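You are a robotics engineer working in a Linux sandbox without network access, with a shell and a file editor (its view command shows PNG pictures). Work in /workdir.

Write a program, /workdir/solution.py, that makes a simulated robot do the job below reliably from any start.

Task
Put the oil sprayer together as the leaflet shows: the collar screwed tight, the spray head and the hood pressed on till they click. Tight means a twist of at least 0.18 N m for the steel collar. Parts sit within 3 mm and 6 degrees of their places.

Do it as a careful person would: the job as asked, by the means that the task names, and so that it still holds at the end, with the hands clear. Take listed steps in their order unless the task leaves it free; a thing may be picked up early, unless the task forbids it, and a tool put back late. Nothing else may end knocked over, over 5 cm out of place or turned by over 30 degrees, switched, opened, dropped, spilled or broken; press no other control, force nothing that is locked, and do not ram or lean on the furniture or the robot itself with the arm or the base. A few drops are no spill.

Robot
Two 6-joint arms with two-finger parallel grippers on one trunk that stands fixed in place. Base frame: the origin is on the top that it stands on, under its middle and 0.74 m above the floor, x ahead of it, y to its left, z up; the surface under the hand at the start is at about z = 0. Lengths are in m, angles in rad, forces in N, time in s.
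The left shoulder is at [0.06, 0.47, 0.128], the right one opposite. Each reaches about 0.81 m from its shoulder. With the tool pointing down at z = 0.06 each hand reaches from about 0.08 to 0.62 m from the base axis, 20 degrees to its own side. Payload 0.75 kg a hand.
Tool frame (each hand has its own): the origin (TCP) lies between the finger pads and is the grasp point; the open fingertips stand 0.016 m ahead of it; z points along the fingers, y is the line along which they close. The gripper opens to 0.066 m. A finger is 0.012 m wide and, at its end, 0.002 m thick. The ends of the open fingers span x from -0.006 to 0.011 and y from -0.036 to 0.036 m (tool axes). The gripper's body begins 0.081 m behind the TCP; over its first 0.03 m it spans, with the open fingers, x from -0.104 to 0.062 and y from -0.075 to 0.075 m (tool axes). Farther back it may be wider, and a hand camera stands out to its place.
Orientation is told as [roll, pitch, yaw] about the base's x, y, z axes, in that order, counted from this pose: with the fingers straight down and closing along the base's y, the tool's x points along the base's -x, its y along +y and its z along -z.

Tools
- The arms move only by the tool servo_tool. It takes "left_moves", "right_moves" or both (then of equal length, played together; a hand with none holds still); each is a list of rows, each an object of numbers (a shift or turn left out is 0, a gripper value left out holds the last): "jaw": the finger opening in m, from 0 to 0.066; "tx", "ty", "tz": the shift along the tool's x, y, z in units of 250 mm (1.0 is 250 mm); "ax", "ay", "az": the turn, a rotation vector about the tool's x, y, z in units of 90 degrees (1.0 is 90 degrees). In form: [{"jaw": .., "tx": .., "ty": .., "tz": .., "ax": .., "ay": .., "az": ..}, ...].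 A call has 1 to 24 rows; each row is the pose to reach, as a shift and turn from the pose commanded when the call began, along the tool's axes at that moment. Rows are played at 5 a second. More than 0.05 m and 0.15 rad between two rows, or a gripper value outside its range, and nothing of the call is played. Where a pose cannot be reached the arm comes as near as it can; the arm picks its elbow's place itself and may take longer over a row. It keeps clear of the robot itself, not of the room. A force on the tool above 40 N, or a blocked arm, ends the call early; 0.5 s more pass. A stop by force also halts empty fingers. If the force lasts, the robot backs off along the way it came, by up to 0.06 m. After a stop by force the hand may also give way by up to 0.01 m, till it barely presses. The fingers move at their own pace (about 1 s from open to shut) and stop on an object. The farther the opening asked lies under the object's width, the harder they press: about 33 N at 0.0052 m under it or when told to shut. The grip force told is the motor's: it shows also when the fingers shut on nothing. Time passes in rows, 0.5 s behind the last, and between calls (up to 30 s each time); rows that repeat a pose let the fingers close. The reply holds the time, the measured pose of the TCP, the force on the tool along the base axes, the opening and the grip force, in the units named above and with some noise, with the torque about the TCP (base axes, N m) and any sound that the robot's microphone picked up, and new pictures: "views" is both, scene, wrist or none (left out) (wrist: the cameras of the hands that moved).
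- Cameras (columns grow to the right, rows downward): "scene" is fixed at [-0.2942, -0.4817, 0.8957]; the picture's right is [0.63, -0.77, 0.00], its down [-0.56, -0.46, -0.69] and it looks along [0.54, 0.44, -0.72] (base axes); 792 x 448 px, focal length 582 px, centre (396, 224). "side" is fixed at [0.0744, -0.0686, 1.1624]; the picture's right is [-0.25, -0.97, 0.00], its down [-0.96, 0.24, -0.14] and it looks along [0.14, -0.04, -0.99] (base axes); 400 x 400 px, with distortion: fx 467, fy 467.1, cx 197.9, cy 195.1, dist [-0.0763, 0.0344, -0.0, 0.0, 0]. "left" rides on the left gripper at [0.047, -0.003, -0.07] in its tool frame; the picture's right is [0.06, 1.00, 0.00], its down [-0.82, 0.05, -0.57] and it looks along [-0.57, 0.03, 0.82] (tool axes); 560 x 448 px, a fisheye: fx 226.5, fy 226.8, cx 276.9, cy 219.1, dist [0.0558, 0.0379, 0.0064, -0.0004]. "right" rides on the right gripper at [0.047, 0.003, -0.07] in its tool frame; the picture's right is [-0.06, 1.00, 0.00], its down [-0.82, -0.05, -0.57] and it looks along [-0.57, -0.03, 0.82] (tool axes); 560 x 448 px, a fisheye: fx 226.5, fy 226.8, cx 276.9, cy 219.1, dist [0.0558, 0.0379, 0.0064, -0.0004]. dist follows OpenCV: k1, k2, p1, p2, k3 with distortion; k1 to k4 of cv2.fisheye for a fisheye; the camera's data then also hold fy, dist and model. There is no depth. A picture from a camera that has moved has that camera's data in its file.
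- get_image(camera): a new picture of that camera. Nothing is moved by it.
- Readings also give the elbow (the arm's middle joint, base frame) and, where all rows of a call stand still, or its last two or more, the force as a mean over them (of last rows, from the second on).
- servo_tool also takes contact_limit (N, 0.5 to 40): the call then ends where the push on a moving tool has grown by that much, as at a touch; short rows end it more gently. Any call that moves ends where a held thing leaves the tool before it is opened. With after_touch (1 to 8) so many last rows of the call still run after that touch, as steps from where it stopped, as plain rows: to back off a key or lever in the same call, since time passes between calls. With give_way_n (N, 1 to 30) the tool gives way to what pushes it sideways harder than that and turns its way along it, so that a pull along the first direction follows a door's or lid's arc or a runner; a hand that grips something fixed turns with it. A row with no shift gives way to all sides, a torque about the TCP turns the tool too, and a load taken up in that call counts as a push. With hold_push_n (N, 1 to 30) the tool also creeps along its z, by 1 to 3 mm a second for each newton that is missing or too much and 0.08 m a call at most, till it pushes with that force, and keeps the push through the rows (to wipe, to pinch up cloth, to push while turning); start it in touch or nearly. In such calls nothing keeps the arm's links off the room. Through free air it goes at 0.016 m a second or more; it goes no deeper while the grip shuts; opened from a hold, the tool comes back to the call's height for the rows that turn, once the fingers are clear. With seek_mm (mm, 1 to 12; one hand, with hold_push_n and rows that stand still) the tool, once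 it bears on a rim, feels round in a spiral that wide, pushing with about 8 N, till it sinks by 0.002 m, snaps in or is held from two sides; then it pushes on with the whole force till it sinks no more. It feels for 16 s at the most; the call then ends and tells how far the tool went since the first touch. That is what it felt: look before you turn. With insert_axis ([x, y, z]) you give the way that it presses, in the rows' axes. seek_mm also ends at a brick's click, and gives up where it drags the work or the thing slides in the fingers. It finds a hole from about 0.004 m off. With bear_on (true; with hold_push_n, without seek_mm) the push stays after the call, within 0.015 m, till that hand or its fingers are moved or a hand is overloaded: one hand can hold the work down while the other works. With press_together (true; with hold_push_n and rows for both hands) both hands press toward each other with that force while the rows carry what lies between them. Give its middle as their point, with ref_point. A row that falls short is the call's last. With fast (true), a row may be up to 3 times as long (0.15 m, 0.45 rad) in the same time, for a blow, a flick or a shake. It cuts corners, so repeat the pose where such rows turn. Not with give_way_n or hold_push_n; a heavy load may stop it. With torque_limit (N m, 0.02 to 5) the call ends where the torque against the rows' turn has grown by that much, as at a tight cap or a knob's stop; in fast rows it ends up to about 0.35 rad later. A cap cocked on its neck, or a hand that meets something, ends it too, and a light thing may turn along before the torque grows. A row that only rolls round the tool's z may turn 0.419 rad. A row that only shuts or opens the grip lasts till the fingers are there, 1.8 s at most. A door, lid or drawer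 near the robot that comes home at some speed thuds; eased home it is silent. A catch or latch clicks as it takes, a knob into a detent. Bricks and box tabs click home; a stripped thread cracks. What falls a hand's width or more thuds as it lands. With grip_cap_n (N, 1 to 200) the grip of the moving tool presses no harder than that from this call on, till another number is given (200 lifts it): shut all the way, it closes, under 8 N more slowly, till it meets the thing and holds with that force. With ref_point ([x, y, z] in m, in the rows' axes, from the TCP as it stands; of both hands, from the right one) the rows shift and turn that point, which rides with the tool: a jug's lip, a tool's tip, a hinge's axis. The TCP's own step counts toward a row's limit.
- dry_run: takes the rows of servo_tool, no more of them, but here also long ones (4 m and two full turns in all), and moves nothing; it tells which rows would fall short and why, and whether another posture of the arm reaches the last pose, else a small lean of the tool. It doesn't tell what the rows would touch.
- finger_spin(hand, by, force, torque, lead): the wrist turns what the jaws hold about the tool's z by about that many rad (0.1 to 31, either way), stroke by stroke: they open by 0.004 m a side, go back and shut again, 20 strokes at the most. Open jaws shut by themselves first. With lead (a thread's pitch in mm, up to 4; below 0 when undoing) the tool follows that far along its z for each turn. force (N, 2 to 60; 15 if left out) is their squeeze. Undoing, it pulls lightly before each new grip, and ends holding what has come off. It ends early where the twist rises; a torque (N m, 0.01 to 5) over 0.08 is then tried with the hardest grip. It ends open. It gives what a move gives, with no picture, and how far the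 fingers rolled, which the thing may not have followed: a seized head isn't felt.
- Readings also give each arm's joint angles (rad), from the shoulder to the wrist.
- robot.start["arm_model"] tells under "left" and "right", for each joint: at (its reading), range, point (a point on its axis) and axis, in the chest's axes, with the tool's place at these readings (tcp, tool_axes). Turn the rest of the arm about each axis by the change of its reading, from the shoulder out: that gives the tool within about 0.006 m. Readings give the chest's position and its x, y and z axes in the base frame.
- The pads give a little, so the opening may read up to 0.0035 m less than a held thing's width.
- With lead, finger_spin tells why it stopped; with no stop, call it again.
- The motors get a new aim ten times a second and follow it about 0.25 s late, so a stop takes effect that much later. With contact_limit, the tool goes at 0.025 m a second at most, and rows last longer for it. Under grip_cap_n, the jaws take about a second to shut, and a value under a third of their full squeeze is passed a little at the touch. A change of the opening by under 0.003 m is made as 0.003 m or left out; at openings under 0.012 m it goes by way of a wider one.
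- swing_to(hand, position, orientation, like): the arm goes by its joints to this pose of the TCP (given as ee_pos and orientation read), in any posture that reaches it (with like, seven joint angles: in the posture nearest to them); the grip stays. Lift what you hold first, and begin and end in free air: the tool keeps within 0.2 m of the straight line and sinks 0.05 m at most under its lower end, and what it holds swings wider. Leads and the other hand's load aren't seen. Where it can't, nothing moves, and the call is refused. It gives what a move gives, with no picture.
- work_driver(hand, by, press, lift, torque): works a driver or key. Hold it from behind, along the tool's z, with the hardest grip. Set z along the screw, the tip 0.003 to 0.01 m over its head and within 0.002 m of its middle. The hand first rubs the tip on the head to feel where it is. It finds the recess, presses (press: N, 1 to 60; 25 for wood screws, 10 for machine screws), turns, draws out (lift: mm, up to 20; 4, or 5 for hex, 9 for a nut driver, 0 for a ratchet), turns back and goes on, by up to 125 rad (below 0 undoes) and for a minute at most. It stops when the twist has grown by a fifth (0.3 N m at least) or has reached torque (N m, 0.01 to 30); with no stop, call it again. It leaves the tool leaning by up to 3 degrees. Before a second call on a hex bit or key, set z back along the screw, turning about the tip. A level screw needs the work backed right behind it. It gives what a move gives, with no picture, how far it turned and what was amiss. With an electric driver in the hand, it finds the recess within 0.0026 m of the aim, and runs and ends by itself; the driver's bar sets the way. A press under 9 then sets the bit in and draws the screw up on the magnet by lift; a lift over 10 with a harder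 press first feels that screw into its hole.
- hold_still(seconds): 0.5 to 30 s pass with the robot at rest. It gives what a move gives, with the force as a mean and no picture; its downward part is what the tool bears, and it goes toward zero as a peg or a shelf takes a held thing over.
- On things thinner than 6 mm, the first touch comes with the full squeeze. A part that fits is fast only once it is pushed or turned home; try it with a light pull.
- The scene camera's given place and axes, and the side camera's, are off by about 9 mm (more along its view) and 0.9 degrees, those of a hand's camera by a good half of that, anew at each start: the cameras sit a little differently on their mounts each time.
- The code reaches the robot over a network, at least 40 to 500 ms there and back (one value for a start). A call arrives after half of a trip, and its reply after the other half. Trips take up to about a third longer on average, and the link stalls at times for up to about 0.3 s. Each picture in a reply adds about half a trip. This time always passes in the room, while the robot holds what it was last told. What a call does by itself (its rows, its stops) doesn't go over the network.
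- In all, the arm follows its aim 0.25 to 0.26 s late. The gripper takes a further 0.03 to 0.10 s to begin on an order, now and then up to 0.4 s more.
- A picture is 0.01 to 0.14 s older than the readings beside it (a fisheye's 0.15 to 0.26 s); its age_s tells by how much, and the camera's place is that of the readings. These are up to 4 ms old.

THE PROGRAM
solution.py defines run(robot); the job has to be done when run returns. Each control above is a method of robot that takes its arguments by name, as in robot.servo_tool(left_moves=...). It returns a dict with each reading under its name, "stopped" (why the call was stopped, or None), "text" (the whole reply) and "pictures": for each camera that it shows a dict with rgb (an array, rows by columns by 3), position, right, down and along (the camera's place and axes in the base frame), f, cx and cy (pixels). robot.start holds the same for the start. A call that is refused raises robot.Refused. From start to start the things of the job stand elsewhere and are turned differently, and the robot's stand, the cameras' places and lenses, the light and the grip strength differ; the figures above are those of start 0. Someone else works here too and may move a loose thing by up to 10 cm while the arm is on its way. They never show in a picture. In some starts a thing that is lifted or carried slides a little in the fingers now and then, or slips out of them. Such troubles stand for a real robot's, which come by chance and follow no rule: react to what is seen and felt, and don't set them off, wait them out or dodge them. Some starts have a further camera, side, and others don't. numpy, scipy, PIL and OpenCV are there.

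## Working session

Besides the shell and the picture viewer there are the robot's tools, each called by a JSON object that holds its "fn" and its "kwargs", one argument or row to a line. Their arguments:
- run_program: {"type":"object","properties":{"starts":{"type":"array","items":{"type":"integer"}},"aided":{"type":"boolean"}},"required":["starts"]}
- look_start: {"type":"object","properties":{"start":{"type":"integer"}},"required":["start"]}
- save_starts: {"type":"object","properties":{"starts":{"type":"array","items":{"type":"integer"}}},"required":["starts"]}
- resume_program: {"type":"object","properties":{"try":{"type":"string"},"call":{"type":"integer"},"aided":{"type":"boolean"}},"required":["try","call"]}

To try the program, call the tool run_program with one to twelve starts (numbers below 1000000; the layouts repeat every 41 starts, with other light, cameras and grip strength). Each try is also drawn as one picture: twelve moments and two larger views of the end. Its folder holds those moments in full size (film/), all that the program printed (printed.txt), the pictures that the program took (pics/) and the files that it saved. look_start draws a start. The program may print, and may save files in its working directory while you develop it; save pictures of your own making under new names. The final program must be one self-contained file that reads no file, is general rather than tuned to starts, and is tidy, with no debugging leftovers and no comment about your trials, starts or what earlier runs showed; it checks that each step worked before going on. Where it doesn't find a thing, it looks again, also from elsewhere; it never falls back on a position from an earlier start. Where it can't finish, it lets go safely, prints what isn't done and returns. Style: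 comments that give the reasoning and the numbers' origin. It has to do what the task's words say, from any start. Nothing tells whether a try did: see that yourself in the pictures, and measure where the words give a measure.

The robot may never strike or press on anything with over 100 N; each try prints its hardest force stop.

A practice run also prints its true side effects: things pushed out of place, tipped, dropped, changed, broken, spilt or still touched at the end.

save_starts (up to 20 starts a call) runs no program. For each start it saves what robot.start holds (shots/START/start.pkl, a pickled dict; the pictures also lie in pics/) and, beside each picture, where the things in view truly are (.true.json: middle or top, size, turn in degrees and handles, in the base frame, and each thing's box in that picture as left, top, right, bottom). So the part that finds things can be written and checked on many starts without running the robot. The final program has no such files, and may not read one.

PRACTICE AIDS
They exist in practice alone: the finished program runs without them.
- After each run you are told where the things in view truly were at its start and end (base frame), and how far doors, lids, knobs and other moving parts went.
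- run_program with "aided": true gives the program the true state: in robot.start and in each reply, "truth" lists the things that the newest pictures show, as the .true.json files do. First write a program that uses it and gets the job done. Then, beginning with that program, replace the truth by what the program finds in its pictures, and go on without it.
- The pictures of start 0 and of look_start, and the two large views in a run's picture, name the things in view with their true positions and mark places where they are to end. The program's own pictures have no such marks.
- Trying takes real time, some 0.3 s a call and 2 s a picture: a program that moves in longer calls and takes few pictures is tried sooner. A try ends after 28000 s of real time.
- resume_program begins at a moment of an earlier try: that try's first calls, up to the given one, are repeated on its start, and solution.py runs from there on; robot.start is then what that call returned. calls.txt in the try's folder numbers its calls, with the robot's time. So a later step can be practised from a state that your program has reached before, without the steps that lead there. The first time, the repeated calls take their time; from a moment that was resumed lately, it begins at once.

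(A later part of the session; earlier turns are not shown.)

```bash
cd /workdir; cat > lay.py <<'E'
import json,pickle,sys,glob
ab={'glass sprayer bottle':'B','steel filter tube':'F','white spray pump':'P','steel collar':'C','green spray head':'S','pale green hood':'H','drying block':'D','small maple board':'bd','oil sprayer leaflet':'L'}
for s in range(int(sys.argv[1]),int(sys.argv[2])):
    th={}
    for f in glob.glob(f'shots/{s}/pics/*.true.json'):
        for x in json.load(open(f))['things']: th[x['name']]=x
    d=pickle.load(open(f'shots/{s}/start.pkl','rb'))
    print(s, len(d['pictures']), ' '.join(f"{ab.get(n,n)}({x['centre'][0]:.2f},{x['centre'][1]:.2f}"+(f",z{x['centre'][2]}" if n in('green spray head',) else '')+(f",t{x['tilt']}" if x['tilt'] else '')+")" for n,x in th.items()))
E
python3 lay.py 0 60
python3 - <<'E'
from PIL import Image
im=Image.open('/workdir/shots/0/pics/000_scene.png'); print(im.size)
im.crop((270,50,630,400)).resize((1440,1400),Image.LANCZOS).save('/workdir/v.png')
E
```

```text
0 4 B(0.22,-0.16) F(0.29,0.17) P(0.29,-0.01,t81) C(0.34,0.10) S(0.15,-0.22,z0.022) H(0.30,-0.13) D(0.24,0.13)
1 4 B(0.43,0.24) F(0.35,0.06) P(0.45,-0.03,t81) C(0.44,-0.15) S(0.23,-0.20,z0.022) H(0.43,0.09) D(0.35,0.16) bd(0.34,-0.01) L(0.62,0.03)
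2 4 B(0.32,0.00) F(0.33,-0.15) P(0.42,0.21,t81) C(0.47,-0.03) S(0.20,-0.11,z0.01) H(0.44,-0.20) D(0.36,0.17) bd(0.36,0.00) L(0.61,0.00)
3 4 B(0.21,0.01) F(0.32,0.03) P(0.30,0.24,t81) C(0.36,0.12) S(0.17,-0.14,z0.022) H(0.26,-0.17) D(0.25,0.22) L(0.52,0.17) bd(0.25,0.05)
4 4 B(0.27,-0.19) F(0.35,0.05) P(0.36,-0.11,t81) C(0.29,-0.30) S(0.21,-0.30,z0.022) H(0.36,-0.29) bd(0.30,-0.10) L(0.56,-0.08)
5 4 B(0.16,-0.06) F(0.29,0.14) P(0.22,0.00,t81) C(0.24,-0.07) S(0.10,0.09,z0.022) H(0.25,-0.22) D(0.21,0.17) L(0.46,-0.01) bd(0.21,0.00)
6 4 B(0.27,0.00) F(0.30,0.07) P(0.42,-0.04,t81) C(0.42,0.02) S(0.17,-0.13,z0.022) H(0.31,-0.15) D(0.31,0.17) bd(0.31,0.00) L(0.56,0.00)
7 4 B(0.32,-0.04) F(0.44,0.13) P(0.44,0.07,t80) C(0.46,-0.01) S(0.25,0.12,z0.022) H(0.36,-0.11) D(0.35,0.20) bd(0.35,0.04) L(0.62,0.02)
8 4 B(0.26,-0.08) F(0.32,0.02) P(0.39,0.06,t81) C(0.42,-0.05) S(0.24,0.07,z0.022) H(0.40,-0.17) D(0.31,0.12) bd(0.31,-0.05) L(0.57,0.00)
9 4 B(0.17,-0.06) F(0.30,-0.16) P(0.28,0.24,t81) C(0.33,-0.10) S(0.05,-0.12,z0.01) H(0.23,0.02) L(0.48,-0.05) D(0.21,0.17) bd(0.21,0.00)
10 4 B(0.16,-0.16) F(0.24,-0.11) P(0.21,0.21,t2) C(0.30,0.09) S(0.10,-0.05,z0.022) H(0.25,-0.23) L(0.47,0.03) D(0.21,0.17) bd(0.21,0.00)
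11 4 B(0.21,0.00) F(0.30,-0.05) P(0.32,0.17,t81) C(0.32,0.12) S(0.13,0.03,z0.022) H(0.29,-0.21) L(0.52,0.02) bd(0.25,0.00) D(0.25,0.17)
12 4 B(0.22,-0.16) F(0.30,0.25) P(0.26,0.14,t81) C(0.37,-0.07) S(0.19,0.03,z0.022) H(0.33,0.11) L(0.52,0.00) bd(0.24,0.07) D(0.23,0.23)
13 4 B(0.17,0.04) F(0.28,0.16) P(0.30,0.27,t81) C(0.27,-0.18) S(0.12,0.12,z0.022) H(0.27,-0.05) D(0.20,0.21)
14 4 B(0.16,-0.06) F(0.26,0.06) P(0.29,-0.05,t81) C(0.32,0.02) S(0.14,-0.33,z0.01,t180) H(0.31,-0.21) D(0.20,0.15)
15 4 B(0.27,-0.04) F(0.42,0.13) P(0.38,0.23,t81) C(0.40,-0.02) S(0.13,-0.11,z0.01,t180) H(0.29,-0.13) D(0.31,0.17) bd(0.31,0.00) L(0.56,0.03)
16 4 B(0.26,-0.02) F(0.39,0.11) P(0.34,0.14,t81) C(0.38,-0.01) S(0.17,-0.14,z0.022) H(0.42,-0.12) D(0.28,0.16) bd(0.29,-0.01) L(0.57,-0.02)
17 4 B(0.22,-0.15) F(0.37,-0.06) P(0.31,-0.13,t81) C(0.33,0.02) S(0.13,-0.17,z0.022) H(0.32,-0.28)
18 4 B(0.27,-0.10) F(0.36,-0.01) P(0.38,-0.15,t81) C(0.37,-0.22) S(0.22,-0.04,z0.022) H(0.36,-0.29) bd(0.31,-0.10) L(0.57,-0.09) D(0.31,0.07)
19 4 B(0.27,-0.06) F(0.37,0.06) P(0.38,0.16,t81) C(0.39,-0.18) S(0.17,0.01,z0.022) H(0.35,-0.02) D(0.31,0.17) bd(0.31,0.00) L(0.57,-0.02)
20 4 B(0.26,-0.01) F(0.31,0.17) P(0.34,0.29,t81) C(0.41,0.07) S(0.18,-0.09,z0.022) H(0.34,0.07) D(0.31,0.21) bd(0.31,0.05) L(0.58,0.05)
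21 4 B(0.32,-0.05) F(0.45,0.09) P(0.42,-0.03,t81) C(0.33,-0.27) S(0.27,-0.21,z0.022) H(0.43,-0.26) D(0.36,0.12) bd(0.36,-0.05) L(0.62,-0.06)
22 4 B(0.22,-0.17) F(0.30,0.15) P(0.28,0.02,t81) C(0.30,-0.08) S(0.14,0.09,z0.022) H(0.35,-0.00) D(0.25,0.17) bd(0.25,0.00) L(0.52,0.01)
23 4 B(0.27,-0.15) F(0.41,0.12) P(0.39,0.19,t79) C(0.40,-0.17) S(0.13,-0.18,z0.01,t180) H(0.32,-0.24) D(0.31,0.12) bd(0.31,-0.05) L(0.58,-0.05)
24 4 B(0.27,-0.14) F(0.34,-0.09) P(0.36,0.19,t81) C(0.34,-0.20) S(0.18,-0.13,z0.022) H(0.34,-0.28) D(0.31,0.12) bd(0.31,-0.05) L(0.56,-0.06)
25 4 B(0.21,-0.10) F(0.34,0.20) P(0.33,0.16,t81) C(0.35,0.07) S(0.13,-0.09,z0.022) H(0.33,-0.20) D(0.26,0.17) bd(0.26,0.00) L(0.52,-0.04)
26 4 B(0.32,-0.15) F(0.44,0.02) P(0.35,-0.07,t81) C(0.45,-0.15) S(0.29,0.03,z0.022) H(0.41,-0.06) D(0.35,0.10) bd(0.35,-0.07) L(0.62,-0.02)
27 4 B(0.32,0.00) F(0.46,-0.06) P(0.34,-0.10,t81) C(0.40,-0.03) S(0.20,-0.12,z0.01) H(0.47,-0.19) D(0.36,0.17) bd(0.36,0.00) L(0.62,0.05)
28 4 B(0.22,0.00) F(0.33,0.14) P(0.38,0.04,t81) C(0.35,-0.06) S(0.07,-0.14,z0.01,t180) H(0.24,-0.13) bd(0.26,0.00) D(0.26,0.17) L(0.51,0.00)
29 4 B(0.21,-0.16) F(0.36,0.00) P(0.30,-0.06,t81) C(0.36,-0.14) S(0.16,-0.30,z0.022) H(0.29,-0.20)
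30 4 B(0.31,-0.23) F(0.40,-0.04) P(0.34,0.05,t81) C(0.45,0.09) S(0.23,0.10,z0.022) H(0.36,-0.15) D(0.34,0.14) bd(0.34,-0.03) L(0.62,0.04)
31 4 B(0.22,-0.08) F(0.36,0.06) P(0.32,-0.02,t81) C(0.29,-0.10) S(0.20,-0.29,z0.022) H(0.29,-0.18) L(0.53,-0.18) bd(0.26,-0.08)
32 4 B(0.26,0.10) F(0.35,0.23) P(0.39,0.11,t81) C(0.40,-0.03) S(0.20,-0.13,z0.022) H(0.37,-0.15) D(0.29,0.22) bd(0.29,0.06) L(0.58,0.05)
33 4 B(0.17,0.05) F(0.23,0.12) P(0.24,-0.01,t81) C(0.32,0.06) S(0.09,0.06,z0.022) H(0.29,-0.13) L(0.47,0.04) D(0.21,0.21) bd(0.21,0.05)
34 4 B(0.30,-0.34) F(0.36,-0.04) P(0.37,0.01,t81) C(0.32,-0.19) S(0.17,0.09,z0.022) H(0.23,-0.28)
35 4 B(0.34,-0.29) F(0.34,0.06) P(0.34,0.13,t81) C(0.28,-0.14) S(0.17,-0.15,z0.022) H(0.33,0.00) D(0.28,0.14) L(0.54,-0.07)
36 4 B(0.17,-0.06) F(0.30,0.12) P(0.23,0.05,t81) C(0.29,-0.08) S(0.11,0.04,z0.022) H(0.28,-0.20) L(0.47,0.02) D(0.20,0.14) bd(0.21,-0.02)
37 4 B(0.26,0.08) F(0.39,0.07) P(0.39,0.14,t81) C(0.31,-0.01) S(0.18,-0.07,z0.022) H(0.38,-0.15) bd(0.30,0.08) D(0.31,0.25) L(0.57,0.10)
38 4 B(0.21,-0.00) F(0.37,-0.06) P(0.34,0.10,t81) C(0.29,0.00) S(0.17,-0.08,z0.022) H(0.29,-0.18) D(0.25,0.16) L(0.53,0.01) bd(0.26,-0.00)
39 4 B(0.29,-0.21) F(0.32,0.20) P(0.35,0.04,t81) C(0.24,-0.07) S(0.15,-0.14,z0.022) H(0.36,-0.07) D(0.25,0.21)
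40 4 B(0.32,-0.25) F(0.41,-0.19) P(0.36,0.20,t81) C(0.40,0.04) S(0.23,0.07,z0.022) H(0.32,-0.11) D(0.30,0.16) bd(0.30,-0.01) L(0.57,0.04)
41 4 B(0.22,-0.16) F(0.29,0.17) P(0.29,-0.01,t81) C(0.34,0.10) S(0.15,-0.22,z0.022) H(0.30,-0.13) D(0.24,0.13)
42 4 B(0.43,0.24) F(0.35,0.06) P(0.45,-0.03,t81) C(0.44,-0.15) S(0.23,-0.20,z0.022) H(0.43,0.09) bd(0.34,-0.01) D(0.35,0.16) L(0.62,0.03)
43 4 B(0.32,0.00) F(0.33,-0.15) P(0.42,0.21,t81) C(0.47,-0.03) S(0.20,-0.11,z0.01) H(0.44,-0.20) D(0.36,0.17) bd(0.36,0.00) L(0.61,0.00)
44 4 B(0.21,0.01) F(0.32,0.03) P(0.30,0.24,t81) C(0.36,0.12) S(0.17,-0.14,z0.022) H(0.26,-0.17) D(0.25,0.22) L(0.52,0.17) bd(0.25,0.05)
45 4 B(0.27,-0.19) F(0.35,0.05) P(0.36,-0.11,t81) C(0.29,-0.30) S(0.21,-0.30,z0.022) H(0.36,-0.29)
46 4 B(0.16,-0.06) F(0.29,0.14) P(0.22,0.00,t81) C(0.24,-0.07) S(0.10,0.09,z0.022) H(0.25,-0.22) L(0.46,-0.01) D(0.21,0.17) bd(0.21,0.00)
47 4 B(0.27,0.00) F(0.30,0.07) P(0.42,-0.04,t81) C(0.42,0.02) S(0.17,-0.13,z0.022) H(0.31,-0.15) D(0.31,0.17) bd(0.31,0.00) L(0.56,0.00)
48 4 B(0.32,-0.04) F(0.44,0.13) P(0.44,0.07,t80) C(0.46,-0.01) S(0.25,0.12,z0.022) H(0.36,-0.11) D(0.35,0.20) bd(0.35,0.04) L(0.62,0.02)
49 4 B(0.26,-0.08) F(0.32,0.02) P(0.39,0.06,t81) C(0.42,-0.05) S(0.24,0.07,z0.022) H(0.40,-0.17) D(0.31,0.12) bd(0.31,-0.05) L(0.57,0.00)
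50 4 B(0.17,-0.06) F(0.30,-0.16) P(0.28,0.24,t81) C(0.33,-0.10) S(0.05,-0.12,z0.01) H(0.23,0.02) D(0.21,0.17) L(0.48,-0.05) bd(0.21,0.00)
51 4 B(0.16,-0.16) F(0.24,-0.11) P(0.21,0.21,t2) C(0.30,0.09) S(0.10,-0.05,z0.022) H(0.25,-0.23) L(0.47,0.03) D(0.21,0.17) bd(0.21,0.00)
52 4 B(0.21,0.00) F(0.30,-0.05) P(0.32,0.17,t81) C(0.32,0.12) S(0.13,0.03,z0.022) H(0.29,-0.21) D(0.25,0.17) bd(0.25,0.00) L(0.52,0.02)
53 4 B(0.22,-0.16) F(0.30,0.25) P(0.26,0.14,t81) C(0.37,-0.07) S(0.19,0.03,z0.022) H(0.33,0.11) L(0.52,0.00) bd(0.24,0.07) D(0.23,0.23)
54 4 B(0.17,0.04) F(0.28,0.16) P(0.30,0.27,t81) C(0.27,-0.18) S(0.12,0.12,z0.022) H(0.27,-0.05) D(0.20,0.21)
55 4 B(0.16,-0.06) F(0.26,0.06) P(0.29,-0.05,t81) C(0.32,0.02) S(0.14,-0.33,z0.01,t180) H(0.31,-0.21) L(0.47,0.09)
56 4 B(0.27,-0.04) F(0.42,0.13) P(0.38,0.23,t81) C(0.40,-0.02) S(0.13,-0.11,z0.01,t180) H(0.29,-0.13) D(0.31,0.17) bd(0.31,0.00) L(0.56,0.03)
57 4 B(0.26,-0.02) F(0.39,0.11) P(0.34,0.14,t81) C(0.38,-0.01) S(0.17,-0.14,z0.022) H(0.42,-0.12) D(0.28,0.16) bd(0.29,-0.01) L(0.57,-0.02)
58 4 B(0.22,-0.15) F(0.37,-0.06) P(0.31,-0.13,t81) C(0.33,0.02) S(0.13,-0.17,z0.022) H(0.32,-0.28) L(0.53,-0.10) bd(0.26,-0.10)
59 4 B(0.27,-0.10) F(0.36,-0.01) P(0.38,-0.15,t81) C(0.37,-0.22) S(0.22,-0.04,z0.022) H(0.36,-0.29) D(0.31,0.07) bd(0.31,-0.10) L(0.57,-0.09)
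(792, 448)
```

View /workdir/v.png

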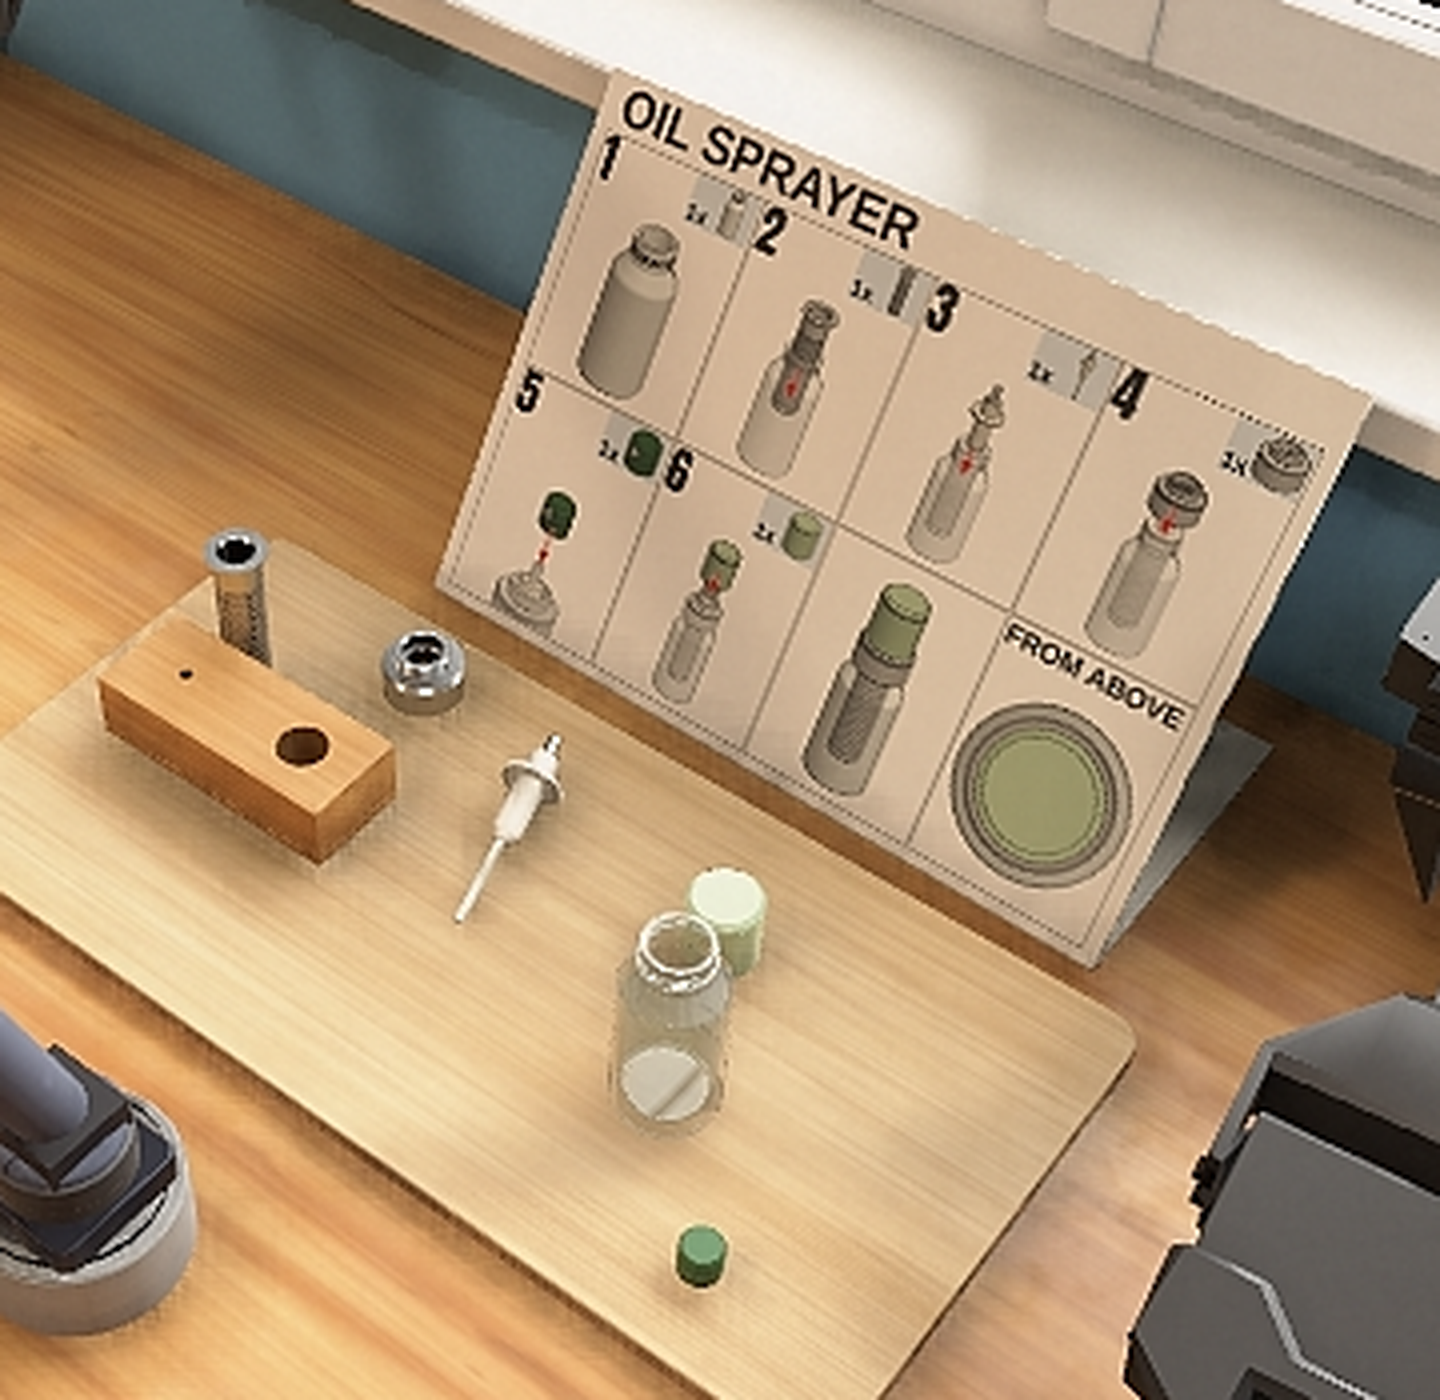

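```bash
cd /workdir; cat > mont.py <<'E'
import sys
from PIL import Image, ImageDraw
def mont(files,out,cols,labels=None,scale=1):
    ims=[Image.open(f).convert('RGB') if isinstance(f,str) else f for f in files]
    w=max(i.width for i in ims);h=max(i.height for i in ims)
    rows=(len(ims)+cols-1)//cols
    M=Image.new('RGB',(w*cols,h*rows))
    for k,i in enumerate(ims):
        M.paste(i,((k%cols)*w,(k//cols)*h))
        ImageDraw.Draw(M).text(((k%cols)*w+4,(k//cols)*h+4),str(labels[k]) if labels else str(k),fill=(255,255,0))
    if scale!=1: M=M.resize((int(M.width*scale),int(M.height*scale)),Image.LANCZOS)
    M.save(out)
if __name__=='__main__':
    mont(sys.argv[3:],sys.argv[1],int(sys.argv[2]),[s[-28:] for s in sys.argv[3:]])
E
python3 mont.py v.png 2 shots/{1,2,7,9,10,14,15,28}/pics/000_scene.png; python3 mont.py v2.png 4 shots/{1,2,7,9,10,14,15,28,3,4,5,6}/pics/000_side.png
```

```text
(no output)
```

View /workdir/v.png

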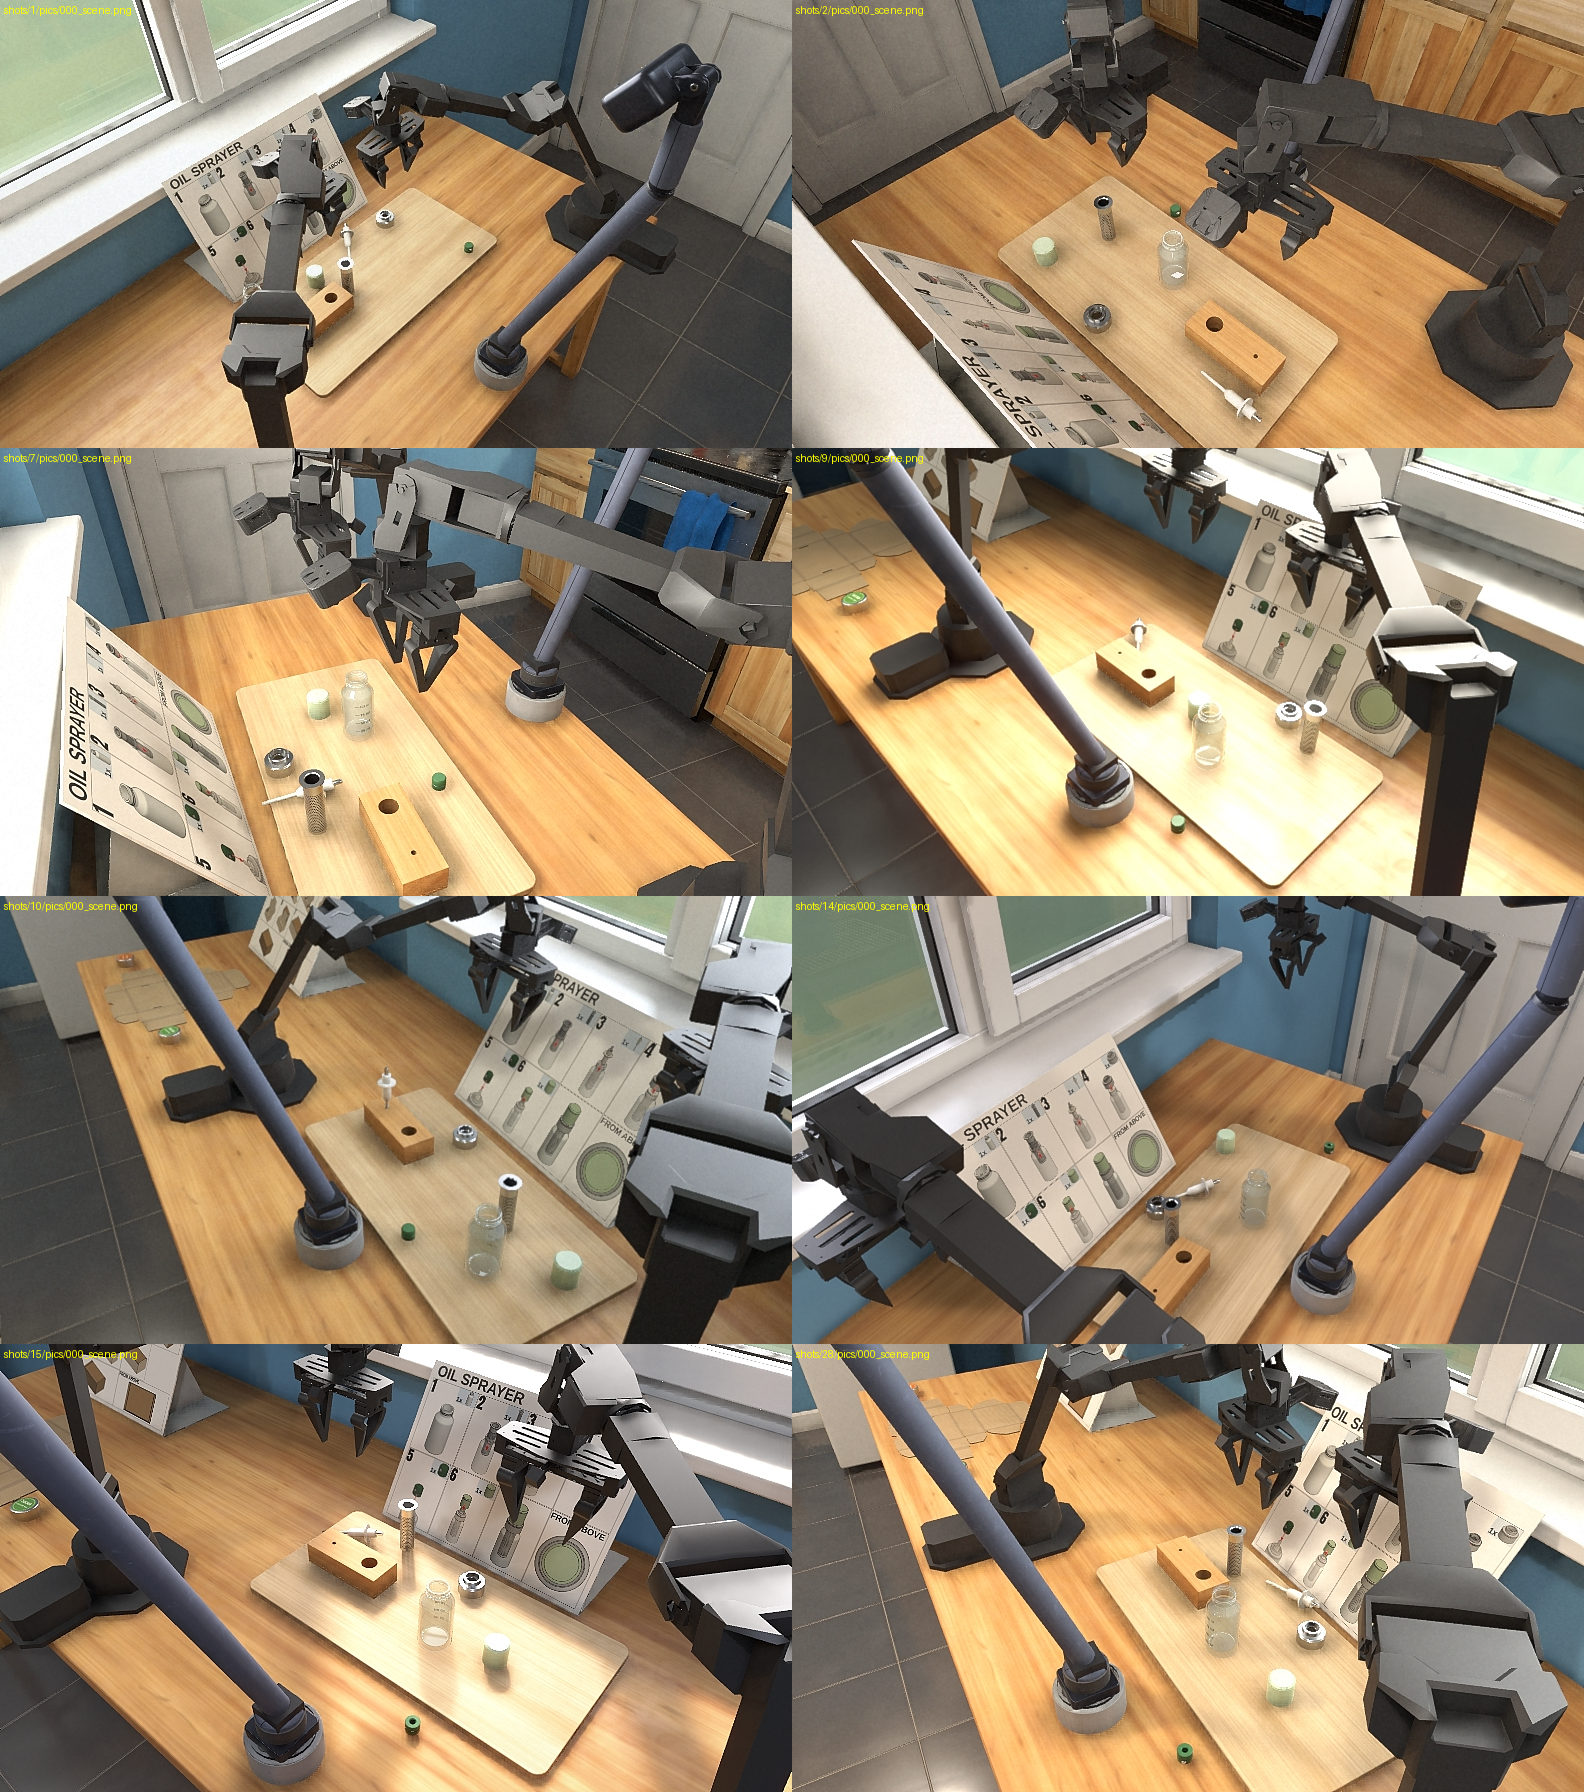

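View /workdir/v2.png

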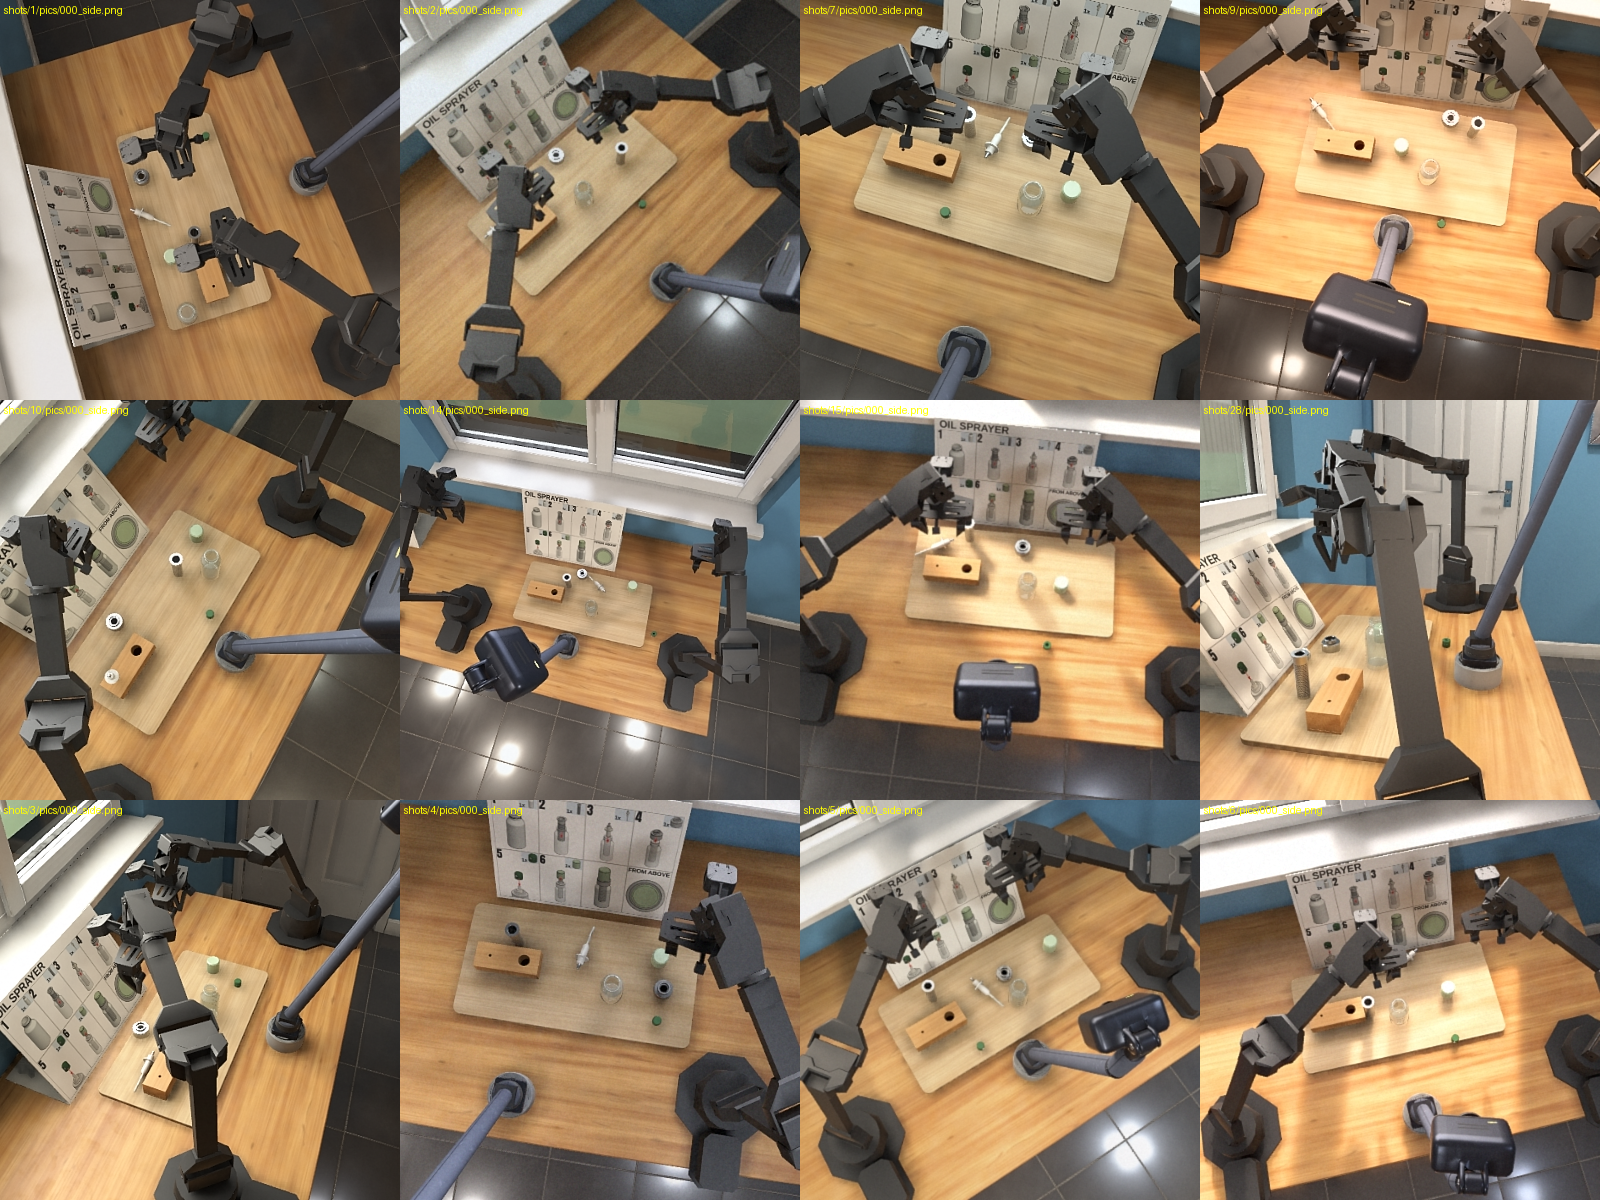

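```bash
cd /workdir; which gcc g++ cc clang; pip list 2>/dev/null | head -40; lscpu | egrep "Model name|Flags" | cut -c1-900; df -h /workdir | tail -1; python3 mont.py v.png 3 shots/{1,2,7,9,10,15}/pics/000_{left,right}.png
```

```text
/dev/vda        252G  1.7G   80G   3% /which: no gcc in (/usr/local/sbin:/usr/local/bin:/usr/sbin:/usr/bin:/sbin:/bin)
which: no g++ in (/usr/local/sbin:/usr/local/bin:/usr/sbin:/usr/bin:/sbin:/bin)
which: no cc in (/usr/local/sbin:/usr/local/bin:/usr/sbin:/usr/bin:/sbin:/bin)
which: no clang in (/usr/local/sbin:/usr/local/bin:/usr/sbin:/usr/bin:/sbin:/bin)
bash: lscpu: command not found
```

View /workdir/v.png

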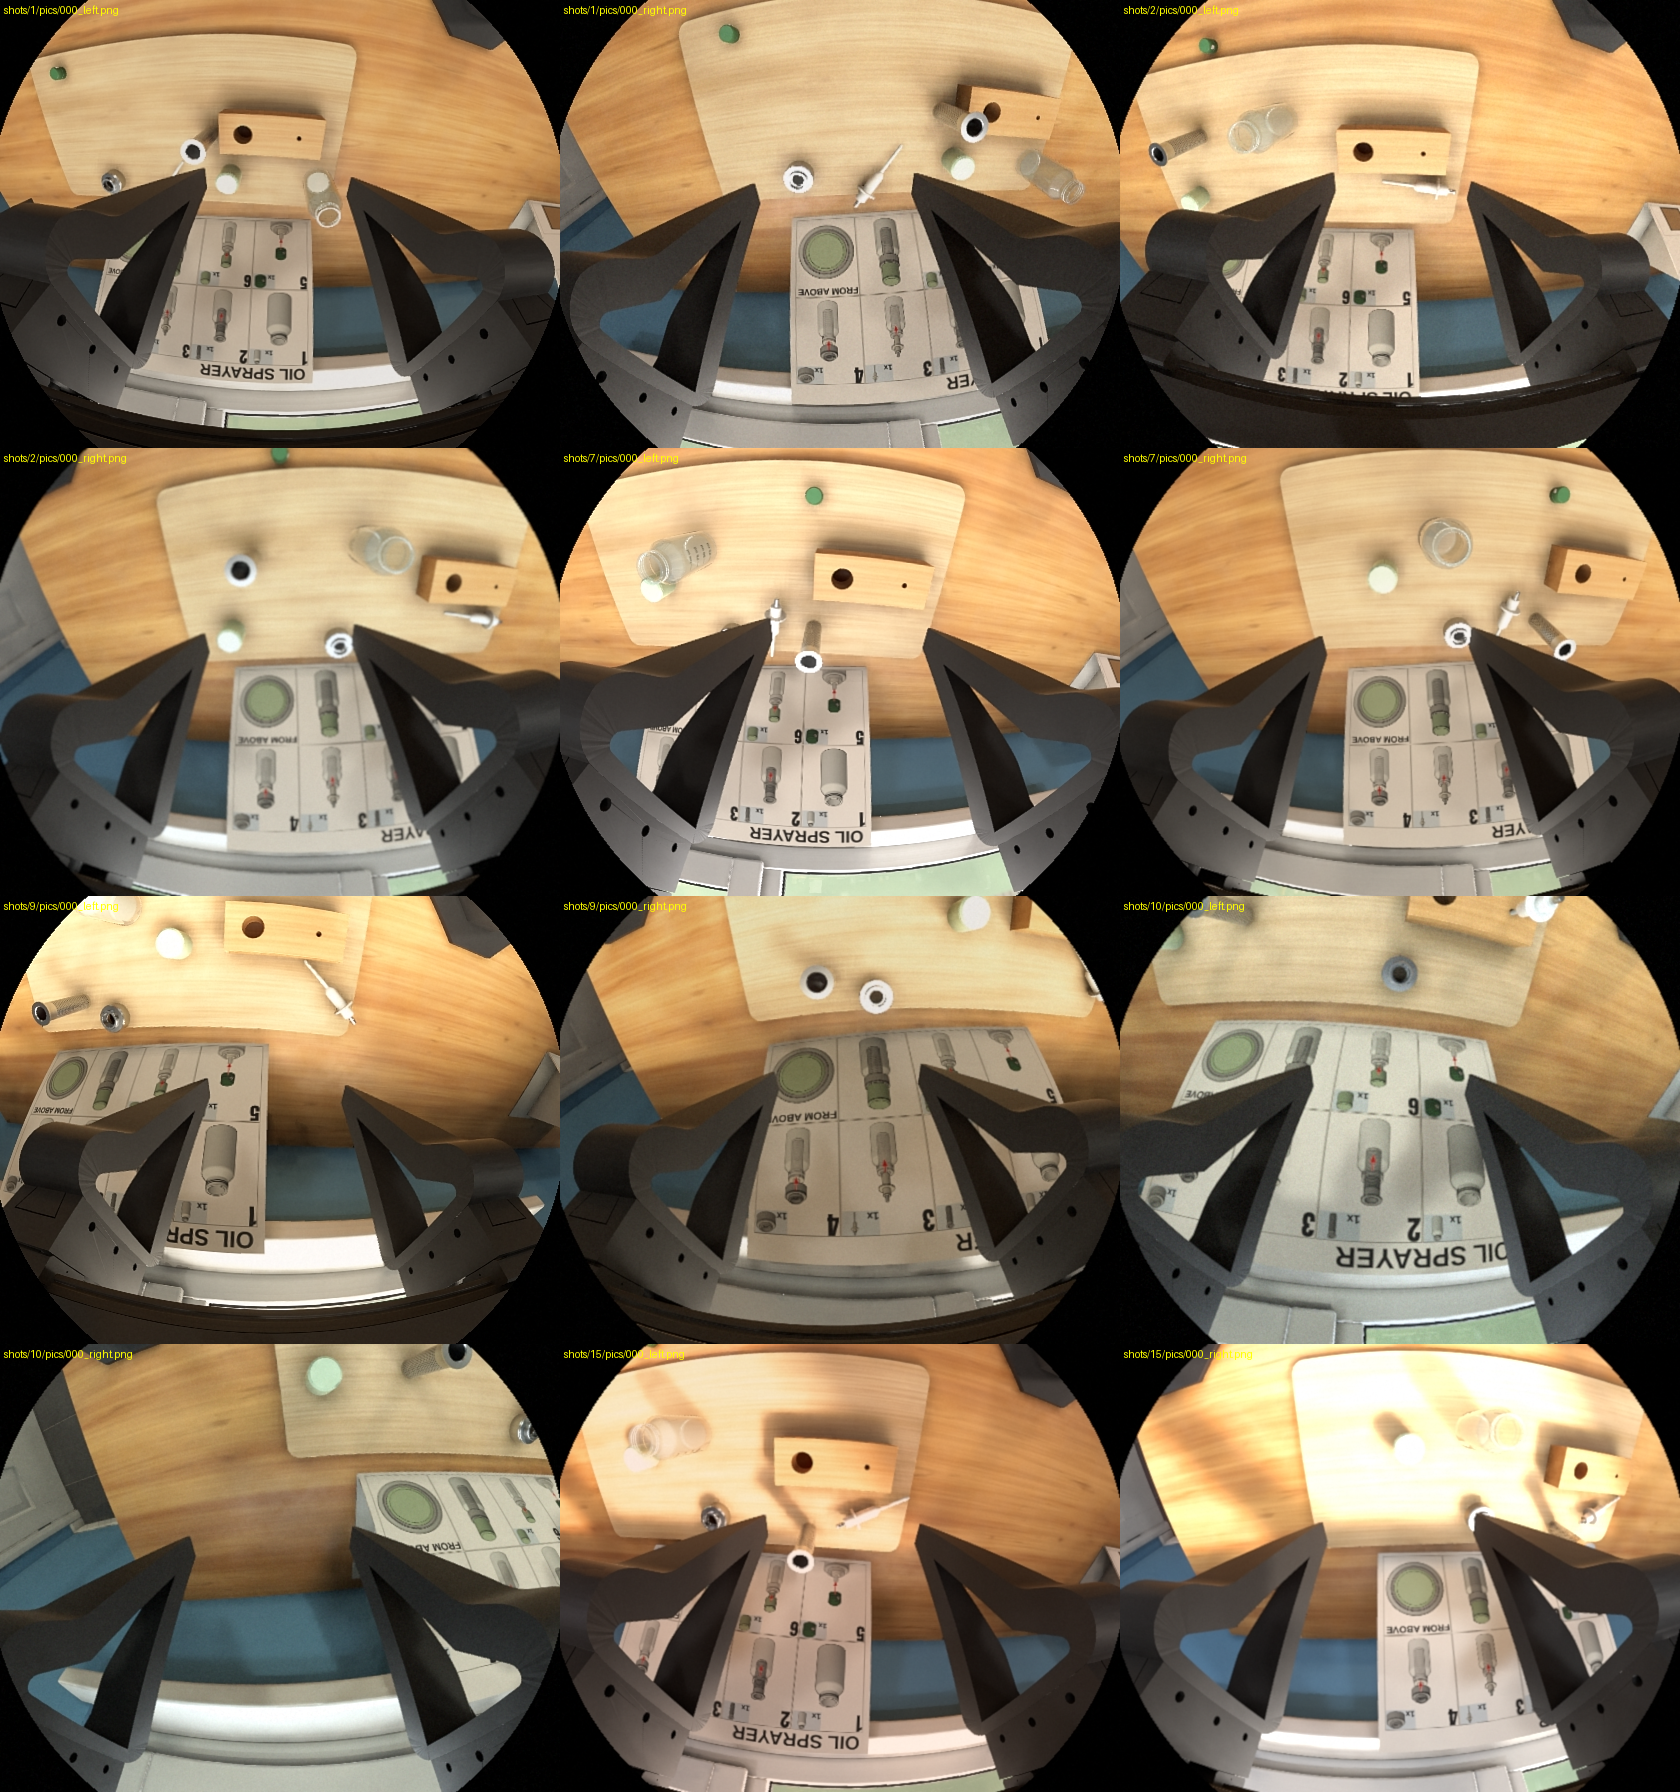

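```bash
mkdir -p /workdir/dev; cd /workdir; cat > solution.py <<'E'
import numpy as np, pickle, time, os
from scipy.spatial.transform import Rotation as Ro
R0=np.diag([-1.,1,-1])
LOG=[]
def pose(r,h): return np.array(r[h+'_ee_pos']), Ro.from_euler('xyz',r[h+'_orientation']).as_matrix()@R0
def ori(yaw,pitch=0,roll=0): return Ro.from_euler('xyz',[roll,pitch,yaw]).as_matrix()@R0
def run(robot):
    st={'r':robot.start}
    print(os.getcwd(), [a for a in dir(robot) if not a.startswith('_')])
    cmd={h:pose(robot.start,h) for h in('left','right')}
    def go(h,p,R,jaw=None,views='none',tail=2,tag=''):
        p0,Rc=cmd[h]
        d=Rc.T@(np.array(p)-p0); w=Ro.from_matrix(Rc.T@R).as_rotvec()
        n=int(max(np.linalg.norm(d)/0.03,np.linalg.norm(w)/0.12,1))+1
        rows=[]
        for k in list(range(1,n+1))+[n]*tail:
            s=k/n
            row=dict(zip(['tx','ty','tz','ax','ay','az'],map(float,[*(d*s/0.25),*(w*s/(np.pi/2))])))
            if jaw is not None: row['jaw']=jaw
            rows.append(row)
        r=robot.servo_tool(**{h+'_moves':rows[:24]},views=views)
        cmd[h]=(np.array(p),R)
        pp,RR=pose(r,h)
        print(tag,h,'t',r['time_s'],'err',np.round((pp-p)*1000,1),np.round(np.degrees(Ro.from_matrix(RR@R.T).as_rotvec()),1),r[h+'_force'],r['stopped'],r[h+'_finger_gap'])
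        LOG.append(dict(r,cmd=(h,np.array(p),R),tag=tag))
        return r
    r=go('right',[0.25,-0.25,0.25],ori(0.5,0.4),views='wrist'); print(r['text'])
    for j in(0.04,0.02,0.0,0.066): go('right',[0.25,-0.25,0.25],ori(0.5,0.4),jaw=j,tail=5,views='wrist')
    for p,o in [([0.2,-0.15,0.25],(0.8,0.3)),([0.25,-0.1,0.22],(0.3,0.3)),([0.27,-0.02,0.22],(1.0,0.0)),([0.25,0,0.2],(1.6,0.0)),([0.27,-0.02,0.12],(1.2,0.0)),([0.287,-0.007,0.07],(1.2,0.0)),([0.287,-0.007,0.07],(0.3,0.0))]:
        go('right',p,ori(*o),views='wrist')
    p=np.array([0.287,-0.007,0.07])
    for d in [(1,0,0)]*4+[(-1,0,0)]*4+[(0,1,0)]*4+[(0,-1,0)]*4+[(0,0,1)]*4+[(0,0,-1)]*4:
        p=p+np.array(d)*0.002; go('right',p,ori(0.3),tail=0,tag=str(d))
    go('right',[0.287,-0.007,0.2],ori(0.3))
    go('right',[0.216,-0.158,0.2],ori(0.8),views='wrist')
    go('right',[0.216,-0.158,0.15],ori(0.8),views='wrist')
    go('right',[0.216,-0.158,0.2],ori(0.8))
    go('right',[0.154,-0.25,0.2],ori(0.8))
    go('right',[0.154,-0.223,0.05],ori(0.8),views='wrist')
    go('right',[0.154,-0.25,0.25],ori(0.8))
    go('right',[0.3,-0.45,0.25],ori(0))
    for p,o in [([0.25,0.25,0.25],(-0.5,0.4)),([0.287,0.172,0.2],(-0.8,0.0)),([0.287,0.172,0.13],(-0.8,0.0)),([0.342,0.096,0.15],(-0.8,0.0)),([0.342,0.096,0.065],(-1.3,0.0)),([0.342,0.096,0.2],(-0.8,0.0))]:
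        go('left',p,ori(*o),views='wrist')
    pickle.dump([robot.start]+LOG,open('log.pkl','wb'))
E
```

```text
(no output)
```

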